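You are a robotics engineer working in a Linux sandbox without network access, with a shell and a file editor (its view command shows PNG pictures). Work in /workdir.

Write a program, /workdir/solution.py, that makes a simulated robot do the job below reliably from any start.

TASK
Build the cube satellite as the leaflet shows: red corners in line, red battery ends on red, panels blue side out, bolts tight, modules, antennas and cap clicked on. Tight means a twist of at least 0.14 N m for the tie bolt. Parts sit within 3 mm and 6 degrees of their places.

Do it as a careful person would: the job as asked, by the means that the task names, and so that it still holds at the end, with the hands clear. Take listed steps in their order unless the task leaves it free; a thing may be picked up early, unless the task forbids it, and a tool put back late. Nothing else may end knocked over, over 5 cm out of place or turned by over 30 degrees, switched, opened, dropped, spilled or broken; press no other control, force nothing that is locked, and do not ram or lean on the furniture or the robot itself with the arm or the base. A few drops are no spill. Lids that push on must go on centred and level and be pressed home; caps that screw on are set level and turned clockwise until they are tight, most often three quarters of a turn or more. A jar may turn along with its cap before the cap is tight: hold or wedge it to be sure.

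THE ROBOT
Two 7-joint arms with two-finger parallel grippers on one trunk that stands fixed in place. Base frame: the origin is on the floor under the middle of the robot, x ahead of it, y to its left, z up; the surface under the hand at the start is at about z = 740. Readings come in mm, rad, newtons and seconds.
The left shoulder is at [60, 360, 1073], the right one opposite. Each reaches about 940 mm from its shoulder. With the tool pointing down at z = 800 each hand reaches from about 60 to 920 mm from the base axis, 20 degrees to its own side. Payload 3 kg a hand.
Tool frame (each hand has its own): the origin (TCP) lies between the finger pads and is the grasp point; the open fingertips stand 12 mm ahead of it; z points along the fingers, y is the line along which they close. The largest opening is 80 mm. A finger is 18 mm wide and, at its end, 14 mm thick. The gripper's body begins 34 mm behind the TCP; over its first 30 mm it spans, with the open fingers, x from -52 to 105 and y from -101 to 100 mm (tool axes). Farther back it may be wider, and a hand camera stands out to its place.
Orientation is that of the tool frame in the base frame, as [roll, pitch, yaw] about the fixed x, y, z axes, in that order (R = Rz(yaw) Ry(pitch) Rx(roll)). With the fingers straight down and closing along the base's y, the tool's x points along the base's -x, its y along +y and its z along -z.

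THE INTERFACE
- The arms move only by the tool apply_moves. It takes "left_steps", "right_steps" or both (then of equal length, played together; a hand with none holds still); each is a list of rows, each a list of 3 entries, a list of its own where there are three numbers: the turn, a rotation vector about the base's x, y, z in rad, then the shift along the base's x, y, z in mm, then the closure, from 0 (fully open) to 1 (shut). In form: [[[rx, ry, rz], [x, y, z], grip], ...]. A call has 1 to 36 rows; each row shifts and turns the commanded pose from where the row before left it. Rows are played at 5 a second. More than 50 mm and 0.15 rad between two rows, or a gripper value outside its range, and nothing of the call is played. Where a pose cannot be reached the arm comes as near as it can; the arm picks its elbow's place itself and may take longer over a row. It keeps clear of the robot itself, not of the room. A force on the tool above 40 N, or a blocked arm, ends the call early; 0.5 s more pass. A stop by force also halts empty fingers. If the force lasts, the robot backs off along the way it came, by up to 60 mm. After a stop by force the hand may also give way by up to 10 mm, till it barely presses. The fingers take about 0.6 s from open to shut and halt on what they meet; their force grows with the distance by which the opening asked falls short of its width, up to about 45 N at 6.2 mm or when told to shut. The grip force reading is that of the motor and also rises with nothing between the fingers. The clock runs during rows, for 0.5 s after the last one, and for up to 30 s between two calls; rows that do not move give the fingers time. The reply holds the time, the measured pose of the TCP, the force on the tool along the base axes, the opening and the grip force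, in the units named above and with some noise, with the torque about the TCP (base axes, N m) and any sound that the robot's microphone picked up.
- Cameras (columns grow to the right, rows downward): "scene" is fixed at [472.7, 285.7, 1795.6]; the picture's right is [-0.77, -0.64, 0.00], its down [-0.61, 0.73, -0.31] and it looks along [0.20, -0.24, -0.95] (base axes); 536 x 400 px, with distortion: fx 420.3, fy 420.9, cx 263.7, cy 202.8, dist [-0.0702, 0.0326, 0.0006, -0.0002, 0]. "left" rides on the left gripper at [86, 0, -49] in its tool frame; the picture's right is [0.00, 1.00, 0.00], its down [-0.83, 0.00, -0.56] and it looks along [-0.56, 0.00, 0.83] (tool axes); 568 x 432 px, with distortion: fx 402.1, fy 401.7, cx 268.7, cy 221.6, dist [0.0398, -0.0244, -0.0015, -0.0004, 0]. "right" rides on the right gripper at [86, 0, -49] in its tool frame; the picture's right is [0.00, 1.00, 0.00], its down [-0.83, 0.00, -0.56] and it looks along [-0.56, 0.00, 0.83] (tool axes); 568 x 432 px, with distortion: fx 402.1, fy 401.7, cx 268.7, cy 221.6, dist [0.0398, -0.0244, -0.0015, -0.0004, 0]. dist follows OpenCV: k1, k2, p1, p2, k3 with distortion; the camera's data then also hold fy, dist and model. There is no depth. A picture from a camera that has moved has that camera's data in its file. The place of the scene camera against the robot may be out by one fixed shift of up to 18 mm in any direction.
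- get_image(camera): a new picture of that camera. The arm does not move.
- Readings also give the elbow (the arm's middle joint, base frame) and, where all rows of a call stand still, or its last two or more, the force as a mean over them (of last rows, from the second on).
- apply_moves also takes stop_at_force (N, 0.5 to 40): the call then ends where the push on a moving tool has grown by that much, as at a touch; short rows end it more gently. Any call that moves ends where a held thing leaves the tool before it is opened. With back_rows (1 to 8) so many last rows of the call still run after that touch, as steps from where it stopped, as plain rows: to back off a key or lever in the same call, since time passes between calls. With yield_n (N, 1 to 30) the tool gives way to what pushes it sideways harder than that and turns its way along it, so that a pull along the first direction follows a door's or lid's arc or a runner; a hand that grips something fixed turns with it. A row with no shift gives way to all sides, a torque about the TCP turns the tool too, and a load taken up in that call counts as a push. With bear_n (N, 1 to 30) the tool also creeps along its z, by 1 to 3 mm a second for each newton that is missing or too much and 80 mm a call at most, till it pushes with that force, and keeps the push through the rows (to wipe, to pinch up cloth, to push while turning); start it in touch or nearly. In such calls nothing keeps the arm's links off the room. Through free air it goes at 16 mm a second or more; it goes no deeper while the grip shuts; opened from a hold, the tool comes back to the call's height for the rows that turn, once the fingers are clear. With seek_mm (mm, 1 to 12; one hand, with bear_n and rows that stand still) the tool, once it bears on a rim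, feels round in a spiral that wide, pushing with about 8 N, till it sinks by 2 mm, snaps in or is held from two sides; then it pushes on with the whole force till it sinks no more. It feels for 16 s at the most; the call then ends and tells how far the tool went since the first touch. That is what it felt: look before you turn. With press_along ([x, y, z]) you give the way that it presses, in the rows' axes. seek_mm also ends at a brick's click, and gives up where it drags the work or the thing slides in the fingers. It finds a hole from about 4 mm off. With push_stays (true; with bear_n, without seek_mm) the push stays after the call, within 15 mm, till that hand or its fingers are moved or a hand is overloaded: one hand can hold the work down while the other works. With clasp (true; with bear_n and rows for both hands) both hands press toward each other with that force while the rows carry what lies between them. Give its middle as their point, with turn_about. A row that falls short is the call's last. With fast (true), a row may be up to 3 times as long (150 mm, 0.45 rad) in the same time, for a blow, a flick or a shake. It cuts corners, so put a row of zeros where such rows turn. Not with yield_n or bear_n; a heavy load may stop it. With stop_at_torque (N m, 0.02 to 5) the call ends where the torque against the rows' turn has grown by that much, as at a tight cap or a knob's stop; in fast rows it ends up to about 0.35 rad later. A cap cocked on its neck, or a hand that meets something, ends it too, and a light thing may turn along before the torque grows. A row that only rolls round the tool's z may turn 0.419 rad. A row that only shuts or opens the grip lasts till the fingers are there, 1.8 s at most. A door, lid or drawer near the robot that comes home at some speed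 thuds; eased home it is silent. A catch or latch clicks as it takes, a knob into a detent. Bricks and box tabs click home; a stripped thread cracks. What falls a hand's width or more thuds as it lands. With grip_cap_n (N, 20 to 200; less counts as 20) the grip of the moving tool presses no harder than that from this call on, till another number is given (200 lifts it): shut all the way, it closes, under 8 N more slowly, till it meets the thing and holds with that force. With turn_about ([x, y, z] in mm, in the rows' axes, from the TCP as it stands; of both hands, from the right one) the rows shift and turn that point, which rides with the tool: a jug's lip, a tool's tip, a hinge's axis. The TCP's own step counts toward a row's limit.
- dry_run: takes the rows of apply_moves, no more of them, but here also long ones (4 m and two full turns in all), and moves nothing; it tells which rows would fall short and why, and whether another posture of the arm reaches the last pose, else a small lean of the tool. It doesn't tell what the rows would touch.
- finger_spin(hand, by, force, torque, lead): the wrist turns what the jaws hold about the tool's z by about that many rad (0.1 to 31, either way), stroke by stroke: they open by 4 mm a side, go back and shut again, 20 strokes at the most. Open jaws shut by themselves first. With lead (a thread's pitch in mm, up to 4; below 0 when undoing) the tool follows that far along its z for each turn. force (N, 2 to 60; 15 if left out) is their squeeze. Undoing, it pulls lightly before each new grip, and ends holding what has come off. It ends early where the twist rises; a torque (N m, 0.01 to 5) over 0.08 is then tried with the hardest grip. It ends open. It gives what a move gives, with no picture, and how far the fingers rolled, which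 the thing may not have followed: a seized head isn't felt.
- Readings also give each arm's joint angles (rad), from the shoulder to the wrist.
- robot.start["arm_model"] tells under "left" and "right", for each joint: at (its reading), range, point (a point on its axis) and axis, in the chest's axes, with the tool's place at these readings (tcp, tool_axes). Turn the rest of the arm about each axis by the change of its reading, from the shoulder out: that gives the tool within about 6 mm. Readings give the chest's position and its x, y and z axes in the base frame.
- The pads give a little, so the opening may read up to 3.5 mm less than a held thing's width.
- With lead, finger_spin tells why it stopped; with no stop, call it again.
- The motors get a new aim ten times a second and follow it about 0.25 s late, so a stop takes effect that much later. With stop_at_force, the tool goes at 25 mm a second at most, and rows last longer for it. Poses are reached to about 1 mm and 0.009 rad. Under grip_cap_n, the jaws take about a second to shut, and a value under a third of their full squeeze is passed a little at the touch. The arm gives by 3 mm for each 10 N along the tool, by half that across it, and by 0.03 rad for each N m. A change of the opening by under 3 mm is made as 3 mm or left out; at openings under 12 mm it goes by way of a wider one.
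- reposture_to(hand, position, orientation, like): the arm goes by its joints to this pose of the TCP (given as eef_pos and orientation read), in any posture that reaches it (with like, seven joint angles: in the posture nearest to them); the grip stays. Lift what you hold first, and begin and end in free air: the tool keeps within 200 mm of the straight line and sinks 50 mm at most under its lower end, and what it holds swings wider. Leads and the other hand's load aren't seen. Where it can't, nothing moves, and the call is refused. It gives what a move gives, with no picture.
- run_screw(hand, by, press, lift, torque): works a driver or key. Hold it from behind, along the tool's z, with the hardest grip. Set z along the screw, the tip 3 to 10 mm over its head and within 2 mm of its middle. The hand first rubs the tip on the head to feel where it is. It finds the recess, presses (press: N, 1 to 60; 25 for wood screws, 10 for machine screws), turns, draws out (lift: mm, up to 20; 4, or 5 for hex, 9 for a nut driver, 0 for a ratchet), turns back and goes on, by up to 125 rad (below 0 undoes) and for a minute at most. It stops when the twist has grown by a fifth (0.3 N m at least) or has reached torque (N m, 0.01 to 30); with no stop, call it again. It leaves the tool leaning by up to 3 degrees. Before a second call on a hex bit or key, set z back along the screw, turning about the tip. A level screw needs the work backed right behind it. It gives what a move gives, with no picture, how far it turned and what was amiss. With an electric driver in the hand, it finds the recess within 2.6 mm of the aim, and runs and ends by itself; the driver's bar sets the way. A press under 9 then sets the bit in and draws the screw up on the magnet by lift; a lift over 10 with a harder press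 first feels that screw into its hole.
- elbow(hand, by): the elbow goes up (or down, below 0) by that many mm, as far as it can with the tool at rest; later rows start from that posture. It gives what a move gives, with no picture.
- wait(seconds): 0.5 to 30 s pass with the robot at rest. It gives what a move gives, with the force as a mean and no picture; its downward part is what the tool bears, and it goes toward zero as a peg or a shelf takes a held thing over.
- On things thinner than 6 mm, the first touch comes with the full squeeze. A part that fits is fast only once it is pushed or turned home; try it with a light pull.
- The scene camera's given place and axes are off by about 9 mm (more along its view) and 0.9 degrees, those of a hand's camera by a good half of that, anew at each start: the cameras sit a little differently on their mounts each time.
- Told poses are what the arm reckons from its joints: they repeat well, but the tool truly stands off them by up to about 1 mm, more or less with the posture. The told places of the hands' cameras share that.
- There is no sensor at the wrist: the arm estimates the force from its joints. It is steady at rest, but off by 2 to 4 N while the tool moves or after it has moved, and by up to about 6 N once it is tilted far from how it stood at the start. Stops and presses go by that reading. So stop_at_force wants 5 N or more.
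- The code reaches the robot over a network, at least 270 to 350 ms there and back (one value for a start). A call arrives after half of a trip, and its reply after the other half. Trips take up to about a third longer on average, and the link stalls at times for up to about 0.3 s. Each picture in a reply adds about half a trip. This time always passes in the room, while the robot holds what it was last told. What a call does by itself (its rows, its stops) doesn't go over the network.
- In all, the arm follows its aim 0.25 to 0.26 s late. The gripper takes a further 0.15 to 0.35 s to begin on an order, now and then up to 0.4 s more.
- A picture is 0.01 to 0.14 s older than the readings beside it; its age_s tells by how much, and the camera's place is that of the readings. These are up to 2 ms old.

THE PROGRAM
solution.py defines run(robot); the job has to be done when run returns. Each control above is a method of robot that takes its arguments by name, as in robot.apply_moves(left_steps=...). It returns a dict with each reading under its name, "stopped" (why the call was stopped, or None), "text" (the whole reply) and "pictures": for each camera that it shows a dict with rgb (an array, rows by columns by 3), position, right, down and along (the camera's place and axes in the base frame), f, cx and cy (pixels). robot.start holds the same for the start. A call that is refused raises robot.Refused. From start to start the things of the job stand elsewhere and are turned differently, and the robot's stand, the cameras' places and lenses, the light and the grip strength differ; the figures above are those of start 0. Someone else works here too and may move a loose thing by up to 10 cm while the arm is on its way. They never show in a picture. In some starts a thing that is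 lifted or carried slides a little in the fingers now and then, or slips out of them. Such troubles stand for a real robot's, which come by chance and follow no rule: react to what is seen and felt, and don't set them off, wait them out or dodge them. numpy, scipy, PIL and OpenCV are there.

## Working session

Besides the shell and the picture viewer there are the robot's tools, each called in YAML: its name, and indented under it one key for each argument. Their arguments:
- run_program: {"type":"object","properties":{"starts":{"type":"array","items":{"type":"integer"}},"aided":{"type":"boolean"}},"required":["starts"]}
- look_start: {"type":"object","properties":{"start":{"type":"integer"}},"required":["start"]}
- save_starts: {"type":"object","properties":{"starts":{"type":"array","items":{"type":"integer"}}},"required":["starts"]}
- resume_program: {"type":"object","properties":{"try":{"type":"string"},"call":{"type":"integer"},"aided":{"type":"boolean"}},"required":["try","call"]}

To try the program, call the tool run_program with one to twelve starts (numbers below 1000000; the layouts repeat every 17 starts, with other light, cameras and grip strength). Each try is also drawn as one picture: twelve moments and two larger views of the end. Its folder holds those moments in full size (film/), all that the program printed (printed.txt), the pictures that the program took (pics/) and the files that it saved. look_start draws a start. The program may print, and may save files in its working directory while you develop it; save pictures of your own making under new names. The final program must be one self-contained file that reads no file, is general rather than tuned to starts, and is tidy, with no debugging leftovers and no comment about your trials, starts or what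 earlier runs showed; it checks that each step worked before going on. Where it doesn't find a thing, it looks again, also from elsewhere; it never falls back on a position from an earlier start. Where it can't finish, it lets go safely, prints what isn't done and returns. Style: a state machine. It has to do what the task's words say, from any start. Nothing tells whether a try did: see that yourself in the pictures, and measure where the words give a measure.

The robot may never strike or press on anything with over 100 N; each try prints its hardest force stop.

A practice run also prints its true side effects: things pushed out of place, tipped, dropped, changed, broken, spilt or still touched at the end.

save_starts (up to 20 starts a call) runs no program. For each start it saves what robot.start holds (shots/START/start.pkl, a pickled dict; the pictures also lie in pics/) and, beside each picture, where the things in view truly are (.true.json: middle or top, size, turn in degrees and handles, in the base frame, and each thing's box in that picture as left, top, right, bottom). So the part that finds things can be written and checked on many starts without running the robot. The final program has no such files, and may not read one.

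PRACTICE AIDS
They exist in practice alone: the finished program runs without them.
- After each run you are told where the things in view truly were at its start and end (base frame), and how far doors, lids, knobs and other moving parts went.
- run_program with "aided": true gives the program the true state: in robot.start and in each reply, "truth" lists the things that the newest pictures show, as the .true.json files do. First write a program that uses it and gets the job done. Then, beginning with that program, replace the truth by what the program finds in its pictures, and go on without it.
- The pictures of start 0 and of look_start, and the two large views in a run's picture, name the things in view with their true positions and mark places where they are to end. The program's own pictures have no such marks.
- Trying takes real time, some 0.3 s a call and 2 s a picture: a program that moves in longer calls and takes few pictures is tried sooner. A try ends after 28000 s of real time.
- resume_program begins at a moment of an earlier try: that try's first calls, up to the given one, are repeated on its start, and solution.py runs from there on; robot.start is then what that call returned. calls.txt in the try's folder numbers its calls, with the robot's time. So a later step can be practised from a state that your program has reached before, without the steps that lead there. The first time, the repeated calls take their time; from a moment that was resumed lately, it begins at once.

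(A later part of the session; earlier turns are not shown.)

```bash
cd /workdir; ls; wc -l src/* dev/*; cat src/a_geometry.py src/b_shapes.py
```

```text
dev
pics
runs
shots
solution.py
src
start0
tmp
    85 src/a_geometry.py
   243 src/b_shapes.py
   343 src/c_vision.py
   152 src/d_arm.py
   154 src/e_parts.py
   199 src/f_world.py
    53 src/g_hands.py
   423 src/h_job.py
   100 dev/arm0.py
    57 dev/ba1.py
    42 dev/base.py
     6 dev/build.py
    36 dev/cam.py
    16 dev/e1.py
    34 dev/e2.py
    23 dev/e3.py
    14 dev/e4.py
    27 dev/g0.py
    24 dev/g1.py
    18 dev/g2.py
    13 dev/g3.py
     2 dev/he_left.npy
     1 dev/he_right.npy
    85 dev/hooks.py
    15 dev/log.py
   132 dev/mock.py
    14 dev/mont.py
    13 dev/p1.py
    12 dev/sh.py
    25 dev/t.py
     7 dev/t1.py
    11 dev/t2.py
    12 dev/t3.py
    26 dev/t4.py
    42 dev/t6.py
    64 dev/vis0.py
    27 dev/x1.py
    10 dev/x2.py
    51 dev/x3.py
    39 dev/x4.py
    32 dev/x5.py
    31 dev/x6.py
    75 dev/x7.py
    16 dev/x8.py
  2804 total
"""Builds the cube satellite of the leaflet with two arms and their cameras.

Every thing is a shape of boxes and cylinders. The shapes are fitted to the
pictures, on the table and in the fingers, and grips and ways are planned
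against them. The state machine at the end takes each part through
find, pick, carry, set, secure and check. Lengths are in mm.
"""
import functools
import itertools
from collections import namedtuple

import cv2
import numpy as np
from numpy.linalg import inv, norm
from scipy.ndimage import maximum_filter1d
from scipy.spatial.transform import Rotation

# ---------------------------------------------------------------- geometry

X, Y, UP = np.eye(3)
TABLE = 740.0


def turn(vector):
    return Rotation.from_rotvec(vector).as_matrix()


def turn_of(matrix):
    return Rotation.from_matrix(matrix).as_rotvec()


def pose(point=(0, 0, 0), axes=np.eye(3)):
    result = np.eye(4)
    result[:3, :3], result[:3, 3] = axes, point
    return result


def at(x=0.0, y=0.0, z=0.0, yaw=0.0, pitch=0.0, roll=0.0):
    """A pose from a place and three angles in degrees."""
    angles = Rotation.from_euler('xyz', (roll, pitch, yaw), degrees=True)
    return pose((x, y, z), angles.as_matrix())


def tool(x=0.0, y=0.0, z=0.0, yaw=0.0, lean=0.0):
    """Fingers down. Yaw 0 has the camera behind; a lean raises the camera."""
    return at(x, y, z, yaw, 180 + lean)


def shifted(where, by):
    result = np.array(where)
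    result[..., :3, 3] += by
    return result


def placed(where, points):
    return np.asarray(points) @ where[:3, :3].T + where[:3, 3]


def unit(vectors):
    return vectors / (norm(vectors, axis=-1, keepdims=True) + 1e-9)


def nudged(where, twist, frame):
    """The pose after a small shift and turn given in another frame."""
    return frame @ pose(twist[:3], turn(twist[3:])) @ inv(frame) @ where


def apart(a, b):
    """Distance and angle in degrees between two poses."""
    return (norm(a[:3, 3] - b[:3, 3]),
            np.degrees(norm(turn_of(a[:3, :3].T @ b[:3, :3]))))


def halfway(a, b):
    return pose((a[:3, 3] + b[:3, 3]) / 2, a[:3, :3] @ turn(turn_of(a[:3, :3].T @ b[:3, :3]) / 2))


def tilt_of(where):
    return np.degrees(np.arccos(np.clip(where[..., 2, 2], -1, 1)))


def yaw_of(where):
    return np.degrees(np.arctan2(where[1, 0], where[0, 0]))


# ------------------------------------------------------------------ shapes

Solid = namedtuple('Solid', 'middle half is_round colour')
PAINT = 0.3


def box(x, y, z, colour='grey'):
    """Each size is a pair of bounds, or one number for plus and minus it."""
    bounds = np.array([(-s, s) if np.isscalar(s) else sorted(s) for s in (x, y, z)])
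    return Solid(bounds.mean(1), (bounds[:, 1] - bounds[:, 0]) / 2, False, colour)


def rod(x, y, radius, z, colour='grey'):
    return box((x - radius, x + radius), (y - radius, y + radius), z, colour)._replace(is_round=True)


def coat(level):
    """The bounds of paint on a face."""
    return level - np.sign(level) * PAINT, level + np.sign(level) * 0.02


def moved(solids, by):
    return [solid._replace(middle=solid.middle + by) for solid in solids]


def spread(half, spacing):
    count = max(1, round(2 * half / spacing))
    return (2 * np.arange(count) + 1 - count) * half / count


def edges_of(solid, spacing):
    """Yields point, direction, the two faces' normals and a sideways radius."""
    middle, half = solid.middle, solid.half
    if solid.is_round:
        for angle in spread(np.pi, min(0.7, spacing / half[0])):
            out = np.array([np.cos(angle), np.sin(angle), 0])
            for end in (UP, -UP):
                yield middle + out * half[0] + end * half[2], np.cross(UP, out), end, out, 0
        for z, side in itertools.product(spread(half[2], spacing), (1, -1)):
            if half[2] > 1:
                yield middle + UP * z, UP, X, -X, side * half[0]
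        return
    for k, a, b in itertools.product(range(3), (1, -1), (1, -1)):
        along, one, other = np.roll(np.eye(3), -k, axis=0)
        for s in spread(half[k], spacing) if half[k] > 0.9 else ():
            yield middle + along * s + (a * one + b * other) * half, along, a * one, b * other, 0


def faces_of(solid, spacing):
    """Yields point and normal."""
    middle, half = solid.middle, solid.half
    if solid.is_round:
        for angle, z in itertools.product(spread(np.pi, min(1, spacing / half[0])),
                                          spread(half[2], spacing)):
            out = np.array([np.cos(angle), np.sin(angle), 0])
            if half[2] > 1:
                yield middle + out * half[0] + UP * z, out
    for k, sign in itertools.product([2] if solid.is_round else range(3), (1, -1)):
        out, one, other = np.roll(np.eye(3), -k, axis=0)
        for a, b in itertools.product(spread(half @ one, spacing), spread(half @ other, spacing)):
            fits = np.hypot(a, b) < 0.85 * half[0] if solid.is_round else True
            if fits and min(half @ one, half @ other) > 0.7:
                yield middle + sign * out * half + a * one + b * other, sign * out


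class Body:
    """Solids that rays can meet."""

    def __init__(self, solids):
        self.solids = solids
        self.middle, self.half, self.is_round, self.colour = map(np.array, zip(*solids))
        low, high = (self.middle - self.half).min(0), (self.middle + self.half).max(0)
        self.centre, self.radius = (low + high) / 2, norm(high - low) / 2

    def first_hit(self, origins, rays, grow=0.0):
        """For each ray, at how many of its lengths its line enters a solid."""
        rays = np.atleast_2d(rays) + 1e-7
        origins = np.atleast_2d(origins)
        half = np.maximum(self.half + np.reshape(grow, (-1, 1)), 0)
        start = [origins[:, k, None] - self.middle[:, k] for k in range(3)]
        near, far = -np.inf, np.inf
        for k in range(3):
            middle, width = -start[k] / rays[:, k, None], half[:, k] / abs(rays[:, k, None])
            near, far = np.maximum(near, middle - width), np.minimum(far, middle + width)
        k = self.is_round
        if k.any():
            x, y, dx, dy = start[0][:, k], start[1][:, k], rays[:, :1], rays[:, 1:2]
            a, b = dx * dx + dy * dy, x * dx + y * dy
            root = np.sqrt(np.maximum(b * b - a * (x * x + y * y - half[k, 0] ** 2), 0))
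            near[:, k] = np.maximum(near[:, k], (-b - root) / a)
            far[:, k] = np.minimum(far[:, k], (-b + root) / a)
        return np.where(near < far, near, np.inf).min(1)

    def lowest(self, where):
        """The height of the body's lowest point at a pose."""
        rise = abs(where[2, :3])
        round_drop = self.half[:, 2] * rise[2] + self.half[:, 0] * norm(rise[:2])
        return (placed(where, self.middle)[:, 2] - np.where(self.is_round, round_drop, self.half @ rise)).min()

    def colour_at(self, points):
        """The colour of the last solid around each point; '' in the air."""
        offset = abs(points[:, None] - self.middle)
        inside = (offset < self.half).all(2)
        inside &= ~self.is_round | (norm(offset[..., :2], axis=2) < self.half[:, 0])
        last = len(self.solids) - 1 - inside[:, ::-1].argmax(1)
        return np.where(inside.any(1), self.colour[last], '')


class Shape(Body):
    """A body with points along its edges and on its faces.

    A search starts from patches of the key colour, of about the given area,
    that show at one of the anchors. A fit with the merit sure counts as found.
    """

    def __init__(self, solids, spacing, key=None, area=0, anchors=((0, 0, 0),), sure=1.0):
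        super().__init__(solids)
        self.key, self.area, self.anchors, self.sure = key, area, np.array(anchors, float), sure
        rows = [row for solid in solids for row in edges_of(solid, spacing)]
        point, along, one, other, side = map(np.array, zip(*rows))
        air, left, right, core = (self.colour_at(point + 0.1 * (a * one + b * other))
                                  for a, b in ((1, 1), (1, -1), (-1, 1), (-1, -1)))
        smooth = ((air == left) & (right == core)) | ((air == right) & (left == core))
        keep = (((air == '') | (left == '') | (right == '')) & ~smooth) | (side != 0)
        self.edge, self.along, self.side = point[keep], along[keep], side[keep]
        self.flanks = one[keep], other[keep]
        rows = [row for solid in solids for row in faces_of(solid, 1.6 * spacing)]
        point, normal = map(np.array, zip(*rows))
        keep = self.colour_at(point + 0.1 * normal) == ''
        self.skin = np.vstack([self.edge[self.side == 0], point[keep]])
        colour = self.colour_at(point - 0.1 * normal)
        keep &= np.isin(colour, list(HUES) + ['dark'])
        self.face, self.normal, self.face_colour = point[keep], normal[keep], colour[keep]

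    def outline(self, where, eye):
        """Edge points and their directions as seen from eye."""
        points, along = placed(where, self.edge), self.along @ where[:3, :3].T
        return points + self.side[:, None] * unit(np.cross(along, eye - points)), along


# Hue in degrees, its tolerance and the least saturation of each colour.
HUES = {'red': (357, 13, 0.35), 'orange': (19, 10, 0.5), 'yellow': (45, 15, 0.4),
        'green': (140, 28, 0.27), 'teal': (184, 17, 0.35), 'blue': (219, 16, 0.42),
        'purple': (268, 21, 0.3)}
CORNERS = [(1, 1), (1, -1), (-1, -1), (-1, 1)]
STOREY, SLOT, HOLE, PEG = 28.0, 46.4, 43.0, 37.0


def plate(height):
    """The square plate with four holes and a red corner, as on the jig and the top."""
    red = [box(x, y, (0, height + 0.02), 'red') for x, y in (
        ((-50.02, -39), (22, 39)), ((-39, -24), (26, 50.02)))]
    holes = [rod(HOLE * a, HOLE * b, 2.6, coat(height), 'dark') for a, b in CORNERS]
    return [box(50, 50, (0, height))] + red + holes


def deck(colour):
    solids = [box(44.5, 36, (1, 2.6), colour), box(36, 44.5, (1, 2.6), colour)]
    for a, b in CORNERS:
        paint = 'red' if (a, b) == (-1, 1) else 'grey'
        solids += [box((36 * a, 50 * a), (36 * b, 50 * b), (0, STOREY), paint),
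                   rod(HOLE * a, HOLE * b, 2.85, coat(STOREY), 'dark')]
        for low, high in ((48, 50), (42.5, 44.7)):
            solids += [box((33 * a, 36 * a), (low * b, high * b), (0, STOREY), paint),
                       box((low * a, high * a), (33 * b, 36 * b), (0, STOREY), paint)]
    for y in (39, -39):
        solids += [rod(8, y, 4.5, (2, STOREY), 'brass'), rod(8, y, 2, (STOREY, 32))]
    return solids


def filled(holder, part, slots, area):
    """The shape of a holder with a part in each slot, in the parts' axes."""
    axes = slots[0][:3, :3]
    points = [slot[:3, 3] @ axes for slot in slots]
    solids = [solid._replace(middle=solid.middle @ axes, half=abs(solid.half @ axes)) for solid in holder.solids]
    solids += [solid for point in points for solid in moved(part.solids, point)]
    return Shape(solids, 4, part.key, area, points + part.anchors[0], 1.1)


def battery_deck():
    solids = deck('yellow') + [box(5.9, 20, (2, 24), 'dark')]
    for a in (1, -1):
        solids += [box((20.5 * a, 38.5 * a), (-33, -8.7), coat(2.6), 'red'),
                   box((24 * a, 35 * a), (-35.5, -33.5), (2, 16), 'red'),
                   box((24 * a, 35 * a), (33.5, 35.5), (2, 16))]
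        solids += [box((x * a - 1, x * a + 1), (y - 3.3, y + 3.3), (2, 11), 'dark')
                   for x in (19.3, 39.7) for y in (24, -24)]
    return Shape(solids, 4, 'yellow', 5000)


def socket_deck(colour):
    rim = [box((-37.35, -34.6), 18.35, (2, 9)), box((-17.4, -14.65), 18.35, (2, 9)),
           box((-37.35, -14.65), (15.6, 18.35), (2, 9)), box((-37.35, -14.65), (-18.35, -15.6), (2, 9))]
    return Shape(deck(colour) + rim + [box((2, 22), 18, (2, 23))], 4, colour, 5000)


def module(colour):
    solids = [box(8, 15, (0, 20), colour), box(5, 11, (19.7, 20.3), 'dark')]
    return Shape(solids, 2, colour, 700, [(0, 0, 10)])


BOLT_SOLIDS = [rod(0, 0, 2.5, (0, 100)), rod(0, 0, 9.7, (99.8, 111.5), 'dark')]
ANTENNA_SOLIDS = [rod(0, 0, 6.7, (1, 21), 'yellow'), rod(0, 0, 5, (0, 24), 'yellow'),
                  rod(0, 0, 2, (24, 76.5), 'dark')]
PANEL_SOLIDS = [box(1, 35.2, (2.5, 80.3)), box(1, 32.8, (0, 82.8)),
                box(coat(-1), 32, (4, 79), 'gold'), box(coat(-1.02), 27.7, (7.6, 39.9), 'dark'),
                box(coat(-1.02), 27.7, (42.8, 75.2), 'dark')]
BOLT_SLOTS = [at(0, y, 4) for y in (66, 22, -22, -66)]
ANTENNA_SLOTS = [at(0, y, 4) for y in (20, -20)]
PANEL_SLOTS = [at(x, y, 4) for x in (-24, 24) for y in (46, -46)]
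CELL_SLOTS = [at(x, 0, 15, roll=90) for x in (-21, 21)]


class Catalogue:
    """The shapes of the parts and their holders."""

    def __init__(self):
        self.jig = Shape(
            [box(69.8, 77.6, (-22, -11.5), 'dark'), box(13.8, 69.1, (-12, -3.5))] + moved(plate(12), -12 * UP),
            4, 'red', 500, [(-34, 35, 0)])
        self.yellow = battery_deck()
        self.green, self.blue = socket_deck('green'), socket_deck('blue')
        self.top = Shape(
            plate(6) + [rod(0, 0, 11.8, (6, 20.8), 'dark')]
            + [rod(x, 0, 3, (6, 13.3), 'yellow') for x in (PEG, -PEG)]
            + [rod(8, y, 2.45, coat(6), 'dark') for y in (39, -39)], 3, 'red', 500, [(-34, 35, 6)])
        self.orange, self.purple = module('orange'), module('purple')
        self.cell = Shape([rod(0, 0, 9, (-32.2, 20), 'teal'), rod(0, 0, 9, (20, 31.5), 'red')],
                          2.5, 'teal', 950, [(0, 0, -6)])
        self.cap = Shape([rod(0, 0, 14.5, (0, 16), 'red')], 2, 'red', 850, [(0, 0, 8)], 1.15)
        self.bolt = Shape(BOLT_SOLIDS, 2.5, 'dark', 400, [(0, 0, 106)])
        self.antenna = Shape(ANTENNA_SOLIDS, 2, 'yellow', 250, [(0, 0, 12)])
        self.panel = Shape(PANEL_SOLIDS, 3, 'dark', 3000, [(0, 0, 41.5)])
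        self.cradle = Shape([box(38, 36, (0, 4))] + [
            box((x - 1.5, x + 1.5), (y - 2.5, y + 2.5), (4, 12))
            for x in (-32, -10, 10, 32) for y in (21, -21)], 4)
        self.bolt_block = Shape([box(14, 82, (0, 44))], 5)
        self.antenna_stand = Shape([box(14, 34, (0, 4))], 3)
        self.panel_rack = Shape([box(35, 90, (0, 4))] + [
            solid for slot in PANEL_SLOTS for solid in moved(
                [box(5.3, 40, (0, 16)), box(1.5, 36.5, coat(16), 'slot')], slot[:3, 3])], 5)
```

```bash
cd /workdir; cat src/c_vision.py
```

```text
# ------------------------------------------------------------------ vision

MOUNT = pose((86, 0, -49), np.array([[0, 1, 0], [-0.8269, 0, -0.5624], [-0.5624, 0, 0.8269]]).T)
Fit = namedtuple('Fit', 'pose edges colour count')

# How freely a fit may shift (mm) and turn (rad) a thing along its frame's axes.
STANDING = (20, 20, 0.7, 0.002, 0.002, 0.5)
UNCALIBRATED = (20, 20, 6, 0.015, 0.015, 0.5)
LOOSE = (20, 20, 10, 0.2, 0.2, 0.5)
LEANING = (2, 2, 0.7, 0.05, 0.05, 0.04)
SETTLED = (2, 2, 1.5, 0.03, 0.03, 0.03)
FIXED = (1.5, 1.5, 1, 0.004, 0.004, 0.012)
IN_HAND = (3, 1, 3, 0.015, 0.08, 0.015)


def merit(fit):
    return fit.edges + 0.5 * fit.colour if fit.count >= 20 else 0.0


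def is_sure(fit, shape):
    return merit(fit) >= shape.sure and fit.edges > 0.55 and fit.count > 0.15 * len(shape.edge)


def confirms(fit, shape, expected):
    """Whether a fit is good enough; less will do where it lies just as expected."""
    miss = norm(placed(fit.pose, shape.centre) - placed(expected, shape.centre))
    return is_sure(fit, shape) or (merit(fit) > 0.7 and fit.edges > 0.45 and miss < 3)


@functools.lru_cache(maxsize=None)
def fingers(gap):
    """Both fingers at this opening, in the tool's frame."""
    steps = ((14, (0, 12)), (17, (-8, 0)), (21, (-18, -8)), (26, (-34, -18)))
    return Body([box(8.75, (side * gap / 2, side * (gap / 2 + thickness)), z)
                 for side in (1, -1) for thickness, z in steps])


def ramp(values, middle, width):
    return np.clip((values - middle) / width + 0.5, 0, 1)


class Picture:
    """A hand camera's picture without distortion and colour cast."""

    def __init__(self, raw, hand, mount, gain, gap):
        self.hand, self.fingers = hand, fingers(round(gap))
        self.focal = np.array([raw['f'], raw.get('fy', raw['f'])])
        self.centre = np.array([raw['cx'], raw['cy']])
        self.size = np.array(raw['rgb'].shape[1::-1])
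        lens = np.diag([*self.focal, 1])
        lens[:2, 2] = self.centre
        maps = cv2.initUndistortRectifyMap(lens, np.array(raw.get('dist', np.zeros(5)), float), None,
                                           lens, tuple(map(int, self.size)), cv2.CV_32FC1)
        self.valid = ((maps[0] > 3) & (maps[0] < self.size[0] - 4)
                      & (maps[1] > 3) & (maps[1] < self.size[1] - 4))
        rgb = cv2.remap(np.float32(raw['rgb']), *maps, cv2.INTER_CUBIC, borderMode=cv2.BORDER_REPLICATE)
        rgb = np.maximum(rgb, 0) * np.float32(gain)
        self.rgb = cv2.GaussianBlur(rgb / max(60, float(np.median(rgb[::8, ::8]))), (0, 0), 0.6)
        self.maps = {}
        self.mount_on(mount)

    def mount_on(self, mount):
        self.camera = self.hand @ mount
        self.eye, self.axes = self.camera[:3, 3], self.camera[:3, :3]

    def project(self, points):
        local = (points - self.eye) @ self.axes
        depth = np.maximum(local[..., 2:], 1)
        return local[..., :2] / depth * self.focal + self.centre, depth[..., 0]

    def ray(self, pixel):
        return self.axes @ np.append((pixel - self.centre) / self.focal, 1)

    def sample(self, image, pixels):
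        """The nearest values of an image, 0 outside the picture."""
        u = np.clip(pixels[..., 0] + 0.5, 0, self.size[0] - 1).astype(int)
        v = np.clip(pixels[..., 1] + 0.5, 0, self.size[1] - 1).astype(int)
        return image[v, u] * self.valid[v, u]

    def sees(self, points, scene):
        """Which points lie in the picture with nothing of the scene before them."""
        shown = self.sample(self.valid, self.project(points)[0])
        for body, where, grow in [(self.fingers, self.hand, 2)] + [(*s, -0.15) for s in scene]:
            back = inv(where)
            eye, rays = placed(back, self.eye), (points - self.eye) @ where[:3, :3]
            test = shown & (norm(np.cross(unit(rays), body.centre - eye), axis=1) < body.radius + 4)
            if test.any():
                reach = 1 - 0.8 / norm(rays[test], axis=1)
                shown[test] = body.first_hit(eye, rays[test], grow) > reach
        return shown

    def hsv(self):
        return cv2.split(cv2.cvtColor(self.rgb, cv2.COLOR_RGB2HSV))

    def colour(self, name):
        """How much each pixel is of that colour, from 0 to 1."""
        if name not in self.maps:
            hue, saturation, value = self.hsv
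            if name == 'dark':
                self.maps[name] = 1 - ramp(value, 0.62, 0.2)
            else:
                middle, width, least = HUES[name]
                self.maps[name] = (ramp(saturation, least, 0.15) * ramp(value, 0.12, 0.08)
                                   * (1 - ramp(abs((hue - middle + 180) % 360 - 180), width, 6)))
        return self.maps[name]

    def flow(self, blur):
        """The smoothed direction of the edges, as the cosine and sine of twice their angle."""
        if blur not in self.maps:
            root = np.sqrt(self.rgb)
            gx, gy = cv2.Sobel(root, -1, 1, 0, scale=1 / 8), cv2.Sobel(root, -1, 0, 1, scale=1 / 8)
            xx, yy, xy = (cv2.transform(m, np.ones((1, 3))) for m in (gx * gx, gy * gy, gx * gy))
            weight = max(1, 0.6 * blur) / (xx + yy + 0.03 ** 2)
            self.maps[blur] = [cv2.GaussianBlur(m * weight, (0, 0), blur) for m in (yy - xx, -2 * xy)]
        return self.maps[blur]

    def patches(self, colour):
        """Middle and area in pixels of each patch of a colour."""
        mask = np.uint8(self.colour(colour) > 0.5)
        if colour == 'dark':
            mask = cv2.morphologyEx(mask, cv2.MORPH_OPEN, np.ones((7, 7), np.uint8))
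        else:
            mask = cv2.morphologyEx(mask, cv2.MORPH_CLOSE, np.ones((7, 7), np.uint8))
        _, _, stats, middles = cv2.connectedComponentsWithStats(mask)
        return list(zip(middles[1:], stats[1:, cv2.CC_STAT_AREA]))


class Edges:
    """The picture's edges that lie across a shape's visible edge points."""

    def __init__(self, picture, shape, where, scene, reach):
        points, along = shape.outline(where, picture.eye)
        shown = picture.sees(points, [(shape, where)] + scene)
        shown &= norm(np.cross(unit(points - picture.eye), along), axis=1) > 0.2
        self.points, along = points[shown], along[shown]
        pixels, depth = picture.project(self.points)
        tangent = unit(picture.project(self.points + 0.2 * along)[0] - pixels)
        normal = tangent[:, ::-1] * (-1, 1)
        # Pixels along the normal for each mm that a point moves.
        self.gain = np.c_[normal * picture.focal, -(normal * (pixels - picture.centre)).sum(1)]
        self.gain = self.gain / depth[:, None] @ picture.axes.T
        steps = np.arange(-reach - 1, reach + 1.1, 0.5)
        self.strength = self.offset = np.zeros((len(pixels), len(steps) - 4))
        if not len(pixels):
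            return
        profile = 0
        for side in (-1.5, 0, 1.5):
            grid = np.float32((pixels + side * tangent)[:, None] + normal[:, None] * steps[:, None])
            profile += cv2.remap(picture.rgb, grid[..., 0], grid[..., 1], cv2.INTER_CUBIC,
                                 borderMode=cv2.BORDER_REPLICATE) / 3
        slope = norm(profile[:, 2:] - profile[:, :-2], axis=2)
        before, here, after = slope[:, :-2], slope[:, 1:-1], slope[:, 2:]
        contrast = here / (0.4 + profile[:, 2:-2].mean(2))
        self.strength = np.sqrt(contrast) * ((here > before) & (here >= after) & (contrast > 0.03))
        self.offset = steps[2:-2] + 0.25 * (before - after) / np.minimum(before - 2 * here + after, -1e-9)

    def misses(self, shift, width):
        """Distance to the likeliest edge once the points have shifted, and its weight."""
        miss = self.offset - shift[:, None]
        best = (self.strength / (1 + (miss / width) ** 2)).argmax(1)
        rows = np.arange(len(best))
        miss, strength = miss[rows, best], self.strength[rows, best]
        return miss * (strength > 0), np.minimum(strength / 0.3, 1) / (1 + (miss / width) ** 2) ** 2

    def slopes(self, frame):
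        """Pixels for each shift along and turn about the frame's axes."""
        axes = frame[:3, :3]
        return np.c_[self.gain @ axes, np.cross(self.points - frame[:3, 3], self.gain) @ axes]

    def matched(self):
        return ((self.strength > 0) & (abs(self.offset) < 1)).any(1)


def solve(edges, slopes, so_far, freedom, widths):
    """The step that best lays the points on the edges, held back by freedom."""
    stiffness = 4 / np.square(freedom)
    step = np.zeros(len(freedom))
    for width in widths:
        matrix, vector = np.diag(stiffness), -stiffness * (so_far + step)
        for some, slope in zip(edges, slopes):
            miss, weight = some.misses(slope @ step, width)
            matrix += slope.T * weight @ slope
            vector += slope.T @ (weight * miss)
        step += np.linalg.solve(matrix, vector)
    return step


def judge(pictures, shape, where, scene):
    """How well the edges and the colours of a shape at this pose show in the pictures."""
    matched, shares = [], {}
    points, normals = placed(where, shape.face), shape.normal @ where[:3, :3].T
    for picture in pictures:
        matched.extend(Edges(picture, shape, where, scene, 2).matched())
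        shown = (unit(picture.eye - points) * normals).sum(1) > 0.2
        shown[shown] = picture.sees(points[shown], [(shape, where)] + scene)
        pixels = picture.project(points)[0]
        for name in set(shape.face_colour[shown]):
            shares.setdefault(name, []).extend(
                picture.sample(picture.colour(name), pixels[shown & (shape.face_colour == name)]))
    shares = [np.mean(values) for values in shares.values() if len(values) >= 4]
    return Fit(where, np.mean(matched or [0]), np.mean(shares or [0.5]), len(matched))


def refine(pictures, shape, where, scene, freedom, frame=None, reaches=(7, 4, 2), prior=None):
    """Fits a shape to the edges near a pose. The freedom counts from prior, in frame."""
    prior = where if prior is None else prior
    frame = pose(prior[:3, 3]) if frame is None else frame
    local = inv(frame) @ where @ inv(prior) @ frame
    twist = np.r_[local[:3, 3], turn_of(local[:3, :3])]
    for reach in reaches:
        edges = [Edges(picture, shape, where, scene, reach) for picture in pictures]
        pivot = shifted(frame, frame[:3, :3] @ twist[:3])
        twist += solve(edges, [some.slopes(pivot) for some in edges], twist, freedom,
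                       np.geomspace(0.7 * reach, max(0.7, 0.25 * reach), 4))
        where = nudged(prior, twist, frame)
    return judge(pictures, shape, where, scene)


def rough_scores(picture, shape, poses, blur):
    """A quick measure of agreement for many poses at once."""
    local = np.float32(inv(picture.camera) @ poses)
    axes, origin = local[:, :3, :3].transpose(0, 2, 1), local[:, None, :3, 3]
    eye = -(axes @ origin.transpose(0, 2, 1))[..., 0]

    def facing(points, normals):
        return eye @ normals.T > (points * normals).sum(1)

    def flatten(points):
        return points[..., :2] / np.maximum(points[..., 2:], 1)

    some = np.linspace(0, len(shape.edge) - 1, min(len(shape.edge), 220)).astype(int)
    points, along = np.float32(shape.edge[some]) @ axes + origin, np.float32(shape.along[some]) @ axes
    rounded = shape.side[some] != 0
    points[:, rounded] += shape.side[some][rounded, None] * unit(
        np.cross(along[:, rounded], points[:, rounded]))
    shown = facing(shape.edge[some], shape.flanks[0][some]) | facing(shape.edge[some], shape.flanks[1][some])
    flat = flatten(points)
    du, dv = (along[..., k] - flat[..., k] * along[..., 2] for k in (0, 1))
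    cosine, sine = (picture.sample(m, flat * picture.focal + picture.centre) for m in picture.flow(blur))
    agreement = (cosine * (du * du - dv * dv) + sine * 2 * du * dv) / (du * du + dv * dv + 1e-6)
    score = (agreement * shown).sum(1) / (shown.sum(1) + 1)
    names = set(shape.face_colour)
    for name in names:
        some = np.flatnonzero(shape.face_colour == name)
        some = some[np.linspace(0, len(some) - 1, min(len(some), 50)).astype(int)]
        pixels = flatten(np.float32(shape.face[some]) @ axes + origin) * picture.focal + picture.centre
        shown = facing(shape.face[some], shape.normal[some])
        share = (picture.sample(picture.colour(name), pixels) * shown).sum(1) + 0.5
        score += 0.7 * share / (shown.sum(1) + 1) / len(names)
    return score


def scattered(poses, shape, spread_by, frame, random):
    """Each pose and many at random around it, spread along and about the frame's axes."""
    poses = np.repeat(poses, 40, axis=0)
    twists = random.normal(size=(len(poses), 6)) * spread_by
    twists[::40] = 0
    if frame is None:
        pivots = poses[:, :3, :3] @ shape.centre + poses[:, :3, 3]
    else:
        twists, pivots = twists @ np.kron(np.eye(2), frame[:3, :3].T), frame[:3, 3]
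    turns = turn(twists[:, 3:])
    poses[:, :3, :3] = turns @ poses[:, :3, :3]
    poses[:, :3, 3] = (turns @ (poses[:, :3, 3] - pivots)[..., None])[..., 0] + pivots + twists[:, :3]
    return poses


def best_guesses(pictures, shape, poses, spread_by, frame=None):
    """Scatters poses around the best ones, ever closer, and returns a few different ones."""
    random = np.random.default_rng(0)
    probes = shape.edge[::len(shape.edge) // 8]
    for blur, count, scale in ((5, 12, 1), (5, 8, 0.6), (2, 8, 0.35), (2, 6, 0.2), (1, 3, 0)):
        scores = sum(rough_scores(picture, shape, poses, blur) for picture in pictures)
        marks = probes @ poses[:, :3, :3].transpose(0, 2, 1) + poses[:, None, :3, 3]
        best = []
        while len(best) < count and np.isfinite(scores).any():
            index = scores.argmax()
            best.append(poses[index])
            scores[norm(marks - marks[index], axis=2).mean(1) < 0.02 * blur * shape.radius + 1] = -np.inf
        poses = scattered(best, shape, np.multiply(spread_by, scale), frame, random)
    return best


def track(pictures, shape, where, scene, freedom, frame=None):
    """The best fit of a shape that is known to be near a pose."""
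    spread_by = np.minimum(freedom, (4, 4, 4, 0.12, 0.12, 0.08))
    guesses = [where] + best_guesses(pictures, shape, np.array([where] * 6), spread_by, frame)
    return max((refine(pictures, shape, guess, scene, freedom, frame, (4, 2, 2), where)
                for guess in guesses), key=merit)


def search(pictures, shape, rests, scene, freedom=STANDING, levels=(TABLE,)):
    """Fits of a shape to each fitting patch of its key colour, the best first.

    rests are the poses in which it may lie on one of the levels, but for place and yaw.
    """
    fits, tried = [], []
    spread_by = np.minimum(freedom, [0.07 * shape.radius + 1.5] * 2 + [3, 0.15, 0.15, 0.09])
    yaws = np.array([at(yaw=yaw) for yaw in range(0, 360, 10)])
    for picture in pictures:
        for pixel, area in picture.patches(shape.key):
            ray, poses = picture.ray(pixel), []
            for rest, anchor, level in itertools.product(rests, shape.anchors, levels):
                depth = (level + placed(rest, anchor)[2] - picture.eye[2]) / min(ray[2], -1e-3)
                if 40 < depth < 700 and 0.2 < area * depth ** 2 / picture.focal.prod() / shape.area < 3:
                    spot = picture.eye + depth * ray
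                    turned = yaws @ rest
                    turned[:, :3, 3] = spot - turned[:, :3, :3] @ anchor
                    poses.extend(turned)
            if not poses or any(norm(spot - other) < 8 for other in tried):
                continue
            tried.append(spot)
            fit = max((refine(pictures, shape, guess, scene, freedom)
                       for guess in best_guesses(pictures, shape, np.array(poses), spread_by)), key=merit)
            if fit.edges > 0.35:
                fits.append(max(fit, track(pictures, shape, fit.pose, scene, freedom), key=merit))
    return sorted(fits, key=merit, reverse=True)


def calibrate(pictures, shape, mount, where, seen_at):
    """The camera's true mount and a standing shape's pose, from several views of it."""
    freedom = np.array([8, 8, 8, 0.03, 0.03, 0.03, 30, 30, 1, 0.001, 0.001, 0.5])
    twist, first_mount, first_where = np.zeros(12), mount, where
    for reach in (0, 0, 3, 2, 2):
        edges, slopes = [], []
        for picture, local in zip(pictures, seen_at):
            picture.mount_on(mount)
            some = Edges(picture, shape, where if reach else picture.camera @ local, [], reach or 2)
            if not reach:
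                # Keep the edges of this view's own fit, however far the common pose is from it.
                common = placed(where @ inv(picture.camera @ local), some.points)
                some.offset = some.offset - ((common - some.points) * some.gain).sum(1, keepdims=True)
            edges.append(some)
            slopes.append(np.c_[-some.slopes(picture.camera), some.slopes(pose(where[:3, 3]))])
        twist += solve(edges, slopes, twist, freedom, (1.5, 1, 0.7) if reach else (100, 10, 3))
        mount = first_mount @ pose(twist[:3], turn(twist[3:6]))
        where = nudged(first_where, twist[6:], pose(first_where[:3, 3]))
    for picture in pictures:
        picture.mount_on(mount)
    return mount, where
```

```bash
cd /workdir; cat src/d_arm.py src/e_parts.py
```

```text
# -------------------------------------------------------------------- arms

OPEN = 80.0
PALM = Body([box(21, 101, (-110, -34)), box((-52, 0), 17, (-82, -45)), box((0, 112), 18, (-85, -42)),
             rod(0, 0, 46, (-207, -110)), rod(0, 0, 65, (-280, -150))])
TABLE_COLOUR = np.array([1, 0.97, 0.91])


class Mishap(Exception):
    """A step did not go as planned."""


class Slip(Mishap):
    """The part has left the fingers."""


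def camera_of(raw):
    return pose(raw['position'], np.transpose([raw['right'], raw['down'], raw['along']]))


class Arm:
    """One arm with its fingers and its camera."""

    def __init__(self, robot, side):
        self.robot, self.side = robot, side
        self.sign = 1 if side == 'left' else -1
        self.shoulder = np.add(robot.start['chest position'], robot.start['arm_model'][side]['point'][0])
        self.home = tool(*(self.shoulder + (340, 160 * self.sign, -70)))
        self.read(robot.start)
        self.aim, self.opening, self.parked, self.sounds = self.pose, OPEN, False, ''
        raw = robot.start['pictures'][side]
        self.mount = MOUNT
        self.offset = self.pose[:3, 3] - (camera_of(raw) @ inv(MOUNT))[:3, 3]
        gain = TABLE_COLOUR / np.median(raw['rgb'].reshape(-1, 3), axis=0).clip(1)
        self.gain = gain / gain.mean()

    def read(self, reply):
        axes = Rotation.from_euler('xyz', reply[f'{self.side}_orientation']).as_matrix()
        self.pose = pose(reply[f'{self.side}_eef_pos'], axes)
        self.gap = reply[f'{self.side}_finger_gap']
        self.stopped, self.text = reply['stopped'], reply['text']

    def call(self, control, **arguments):
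        try:
            self.read(getattr(self.robot, control)(**arguments))
        except self.robot.Refused as refusal:
            raise Mishap(f'{control} was refused: {refusal}') from refusal
        self.sounds += ''.join(line for line in self.text.splitlines() if 'heard' in line)

    def heard_click(self):
        """Whether something has clicked since the last time of asking."""
        sounds, self.sounds = self.sounds, ''
        return 'snap' in sounds or 'click' in sounds

    def look(self):
        raw = self.robot.get_image(camera=self.side)['pictures'][self.side]
        return Picture(raw, shifted(camera_of(raw) @ inv(MOUNT), self.offset), self.mount, self.gain, self.gap)

    def slack(self, hands):
        """How many mm of reach are left at these poses of the hand."""
        along = hands[..., :3, 2]
        wrist = hands[..., :3, 3] - 207 * along - self.shoulder
        axial = (wrist * along).sum(-1)
        return 719 - np.hypot(axial, norm(wrist - axial[..., None] * along, axis=-1) - 88)

    def roll(self, hands):
        """The hand's yaw as the wrist can take it, and how far that is from the middle of its range."""
        wrist = hands[..., :3, 3] - 207 * hands[..., :3, 2] - self.shoulder
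        middle = np.degrees(np.arctan2(wrist[..., 1], wrist[..., 0])) - 45 * self.sign
        yaw = np.degrees(np.arctan2(-hands[..., 1, 0] - hands[..., 0, 1], hands[..., 1, 1] - hands[..., 0, 0]))
        roll = (yaw - middle + 180) % 360 - 180
        return middle + roll, roll

    def strain(self, hands, rise=0.0):
        """How awkward these poses are, also when raised; endless where they are out of reach."""
        slack = np.minimum(self.slack(hands), self.slack(shifted(hands, UP * rise)))
        yaw, roll = self.roll(hands)
        lean = 180 - tilt_of(hands)
        strain = ((lean / 30) ** 2 + np.maximum(20 - slack, 0) / 10 + np.maximum(abs(roll) - 135, 0) / 25
                  + 0.15 * (1 - np.cos(np.radians(yaw))))
        return np.where((slack > 5) & (abs(roll) < 163) & (lean < 55), strain, np.inf)

    def between(self, a, b, step, angle=0.14):
        """Evenly spaced poses after a and up to b."""
        ends = []
        for hand in (a, b):
            yaw = self.roll(hand)[0]
            lean = turn_of(hand[:3, :3] @ tool(yaw=yaw)[:3, :3].T)
            ends.append(np.r_[hand[:3, 3], lean, yaw])
        change = ends[1] - ends[0]
        turns = norm(change[3:6]) + abs(np.radians(change[6]))
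        count = int(np.ceil(max(norm(change[:3]) / step, turns / angle, 1)))
        return [pose(mix[:3], turn(mix[3:6]) @ tool(yaw=mix[6])[:3, :3])
                for mix in np.linspace(*ends, count + 1)[1:]]

    def rows(self, way, step, angle=0.145):
        poses = [self.aim]
        for goal in way:
            poses += self.between(poses[-1], goal, step, angle)
        return [[turn_of(b[:3, :3] @ a[:3, :3].T).tolist(), (b[:3, 3] - a[:3, 3]).tolist(), 1 - self.opening / OPEN]
                for a, b in zip(poses, poses[1:])]

    def reaches(self, *way):
        rows = self.rows(way, 250, 0.7)
        try:
            return 'fall short' not in self.robot.dry_run(**{f'{self.side}_steps': rows})['text']
        except self.robot.Refused:
            return True

    def move(self, *way, step=40, force=None):
        """Goes through the poses. With a force it may end at a touch, and tells whether it did."""
        rows = self.rows(way + way[-1:], step)
        options = {'stop_at_force': force} if force else {}
        for first in range(0, len(rows), 36):
            self.call('apply_moves', **{f'{self.side}_steps': rows[first:first + 36]}, **options)
            if self.stopped:
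                self.aim = self.pose
                if 'left the tool' in self.stopped:
                    raise Slip(self.stopped)
                if force and 'force' in self.stopped:
                    return True
                raise Mishap(self.stopped)
        miss, angle = apart(way[-1], self.pose)
        self.aim = self.pose if miss > 2.5 else halfway(way[-1], self.pose)
        if miss > 6 or angle > 4:
            raise Mishap('the hand did not arrive')
        return False

    def rise(self, by, step=25):
        self.move(shifted(self.aim, UP * by), step=step)

    def settle(self, goal, point):
        """Goes to a pose with hops until a point that rides with the hand is just where it should be."""
        self.move(goal, step=8)
        for _ in range(3):
            miss = placed(self.pose, point) - placed(goal, point)
            if norm(miss[:2]) < 0.3:
                break
            self.aim = shifted(goal, miss)
            self.move(shifted(goal, 4 * UP), goal)

    def jaws(self, opening):
        self.opening = opening
        self.call('apply_moves', **{f'{self.side}_steps': [[[0, 0, 0], [0, 0, 0], 1 - opening / OPEN]] * 3})

    def spin(self, by, torque):
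        """Turns a bolt clockwise with the fingers, and tells whether it came tight."""
        self.call('finger_spin', hand=self.side, by=by, force=15, torque=torque, lead=1.0)
        self.aim, self.opening = self.pose, min(self.gap, OPEN)
        return 'rose to the torque' in self.text


# ------------------------------------------------------------------- parts

# hand is the tool's pose in the part's frame.
Grip = namedtuple('Grip', 'hand width opening cost')
HALF_TURN = (0, 180)
ANY_TURN = range(0, 360, 15)
# The shut fingers with their lowest edge on a point, and the fingers around a bolt's head.
PUSHES = np.array([tool(yaw=yaw, lean=lean) @ at(-8.75 * np.sign(-lean), 0, -12)
                   for yaw in ANY_TURN for lean in (0, -8, 8, -14, 14, -20, 20)])
TURNING = np.array([tool(z=114, yaw=yaw, lean=lean) for yaw in ANY_TURN for lean in (0, -2.5, -5)])


def grips(frame, leans, width, opening, cost=0.0, back=None):
    """Grips that close along the frame's y and lean about it, the camera on either side.

    The fingertips end level with the frame or, given back, the pads are that far behind its origin.
    A raised camera is preferred: it sees best where a part stands over its place.
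    """
    result = []
    for yaw, lean in itertools.product(HALF_TURN, leans):
        hand, angle = tool(yaw=yaw, lean=lean), np.radians(lean)
        hand = hand @ at(z=-3.5 - (back or 0))
        if back is None:
            hand = shifted(hand, UP * (8.5 * np.cos(angle) + 8.75 * abs(np.sin(angle))))
        result.append(Grip(frame @ hand, width, opening, cost + 0.4 * (lean < 0)))
    return result


class Kind:
    """A kind of part: how it is gripped, which turns leave it the same and how it can lie on the table.

    ways_up are pairs of pitch and roll, the usual one first.
    """

    def __init__(self, name, shape, all_grips, turns=(0,), ways_up=((0, 0),), clicks=False):
        self.name, self.shape, self.grips, self.clicks = name, shape, all_grips, clicks
        self.spins = np.array([at(yaw=yaw) for yaw in turns])
        self.is_round = len(turns) > 2
        self.rests = [self.lying(at(pitch=pitch, roll=roll)) for pitch, roll in ways_up]

    def lying(self, where, level=0.0):
        return shifted(where, UP * (level - self.shape.lowest(where)))

    def levelled(self, where):
        """The same pose; a round part on its side is rolled until its x is level."""
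        if not self.is_round or abs(where[2, 2]) > 0.7:
            return where
        x = unit(np.cross(UP, where[:3, 2]))
        return pose(where[:3, 3], np.transpose([x, np.cross(where[:3, 2], x), where[:3, 2]]))

    def apart(self, a, b):
        """The shift of the middle from pose b to a and the angle between them, but for the part's symmetry."""
        shift = placed(a, self.shape.centre) - placed(b, self.shape.centre)
        if self.is_round:
            return shift, tilt_of(inv(a) @ b)
        return shift, min(apart(a, b @ spin)[1] for spin in self.spins)


def kinds(shapes):
    slight, any_way = (0, -10, 10, -20, 20), range(-180, 180, 10)
    steep = (0, -6, 6, -12, 12, -18, 18, -24, 24, -30, 30, -36, 36, -42, 42)
    sink = grips(at(12, 0, 9.5, 90), slight, 20, 32) + grips(at(13, 0, 10.5), steep, 36, 42, 0.3)
    block = grips(at(z=10), any_way, 30, 44, back=6) + grips(at(z=10, yaw=90), any_way, 16, 30, 1.5, back=6.5)
    lying = at(roll=-90) @ at(z=-7.5)
    sides = ((0, 0), (90, 0), (0, 90), (0, 180))
    return {kind.name: kind for kind in (
        Kind('yellow deck', shapes.yellow, grips(at(0, 0, 6.5, 90), slight + (-30, 30), 11.8, 28)),
        Kind('green deck', shapes.green, sink),
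        Kind('blue deck', shapes.blue, sink),
        Kind('top plate', shapes.top, [grip for yaw in range(0, 180, 15)
                                       for grip in grips(at(0, 0, 7.2, yaw), steep, 23.6, 40)]),
        Kind('orange module', shapes.orange, block, HALF_TURN, sides, clicks=True),
        Kind('purple module', shapes.purple, block, HALF_TURN, sides, clicks=True),
        Kind('cell', shapes.cell, grips(lying @ at(yaw=90), slight, 18, 30) + grips(lying, (0,), 64, OPEN, 0.5),
             ANY_TURN, ((0, 90),)),
        Kind('panel', shapes.panel, grips(at(z=58), steep, 70.4, OPEN) + grips(at(0, 0, 60, 90), steep, 2, 14, 0.5)),
        Kind('bolt', shapes.bolt, grips(at(z=98.5), steep[:9], 19.4, 30)
             + grips(at(z=105.5), (-40, 40), 19.4, 34, 2, back=6), ANY_TURN, ((0, 0), (0, 86))),
        Kind('cap', shapes.cap, grips(at(z=8), any_way, 29, 44, back=5.5), ANY_TURN,
             ((0, 0), (0, 180), (0, 90)), clicks=True),
        Kind('antenna', shapes.antenna, grips(at(z=37), steep[:11], 4, 22)
             + grips(at(z=11), (-44, 44), 13.4, 28, 2, back=8), ANY_TURN, ((0, 0), (0, 90)), clicks=True))}


class Thing:
    """A part, a holder or the jig. Its pose is None while it is held or not found."""

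    def __init__(self, name, shape, kind=None):
        self.name, self.shape, self.kind = name, shape, kind
        self.pose = self.last_seen = self.place = None
        self.fast = False

    def seen_at(self, where):
        self.pose = self.kind.levelled(where) if self.kind else where
        self.last_seen = placed(where, self.shape.centre)


class Place:
    """Where a part can go: seat is its pose in the host's frame, or in the base frame.

    The part begins to enter at mouth and is let go at release, both heights above the seat.
    """

    def __init__(self, kind, host, seat, mouth, release=0.0, aside=0.0):
        self.kind, self.host, self.seat = kind, host, seat
        self.mouth, self.release, self.aside = mouth, release, aside

    @property
    def pose(self):
        return self.host.pose @ self.seat if self.host else self.seat

    def above(self, height):
        """The part's pose on its way in."""
        return shifted(self.pose, UP * height + self.aside * self.pose[:3, 0])

    def height_of(self, part):
        """How high a part stands above the seat, or None if it has not entered."""
        shift, angle = self.kind.apart(part.pose, self.pose)
        entered = norm(shift[:2]) < 2.5 + 0.05 * shift[2] and angle < 6 and shift[2] < self.mouth - 1
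        return shift[2] if entered else None


class Holder(Thing):
    """A fixture that holds the parts of one kind at the start."""

    def __init__(self, name, shape, kind, slots, mouth, release, area):
        super().__init__(name, shape)
        self.holds, self.full = kind, filled(shape, kind.shape, slots, area)
        self.rest = pose(axes=slots[0][:3, :3])
        self.slots = [[Place(kind, self, pose(slot[:3, 3]) @ at(yaw=yaw) @ self.rest, mouth, release)
                       for yaw in HALF_TURN] for slot in slots]


def leaflet(jig, parts):
    """The places of the parts, in the order of the leaflet."""
    yellow, green, blue, top, orange, purple, cell, panel, bolt, cap, antenna = (parts[name] for name in (
        'yellow deck', 'green deck', 'blue deck', 'top plate', 'orange module', 'purple module',
        'cell', 'panel', 'bolt', 'cap', 'antenna'))
    storey, socket = at(z=STOREY), at(-26, 0, 3.5)
    return [
        Place(yellow.kind, jig, at(), 5),
        *(Place(cell.kind, yellow, at(29.5 * side, 0, 12, roll=90), 14, 9.5, 1.5 * side) for side in (1, -1)),
        Place(green.kind, yellow, storey, 4.5),
        Place(orange.kind, green, socket, 5.5, 2),
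        Place(blue.kind, green, storey, 4.5),
        Place(purple.kind, blue, socket, 5.5, 2),
        *(Place(panel.kind, blue, at(yaw=yaw) @ at(-SLOT, 0, -2 * STOREY), 3 * STOREY, 36)
          for yaw in (180, -90, 90, 0)),
        Place(top.kind, blue, storey, 4.5),
        *(Place(bolt.kind, top, at(HOLE * a, HOLE * b, -89), 95, 20) for a, b in CORNERS),
        Place(cap.kind, top, at(z=8), 13.5),
        *(Place(antenna.kind, top, at(x, 0, 6), 8) for x in (PEG, -PEG))]
```

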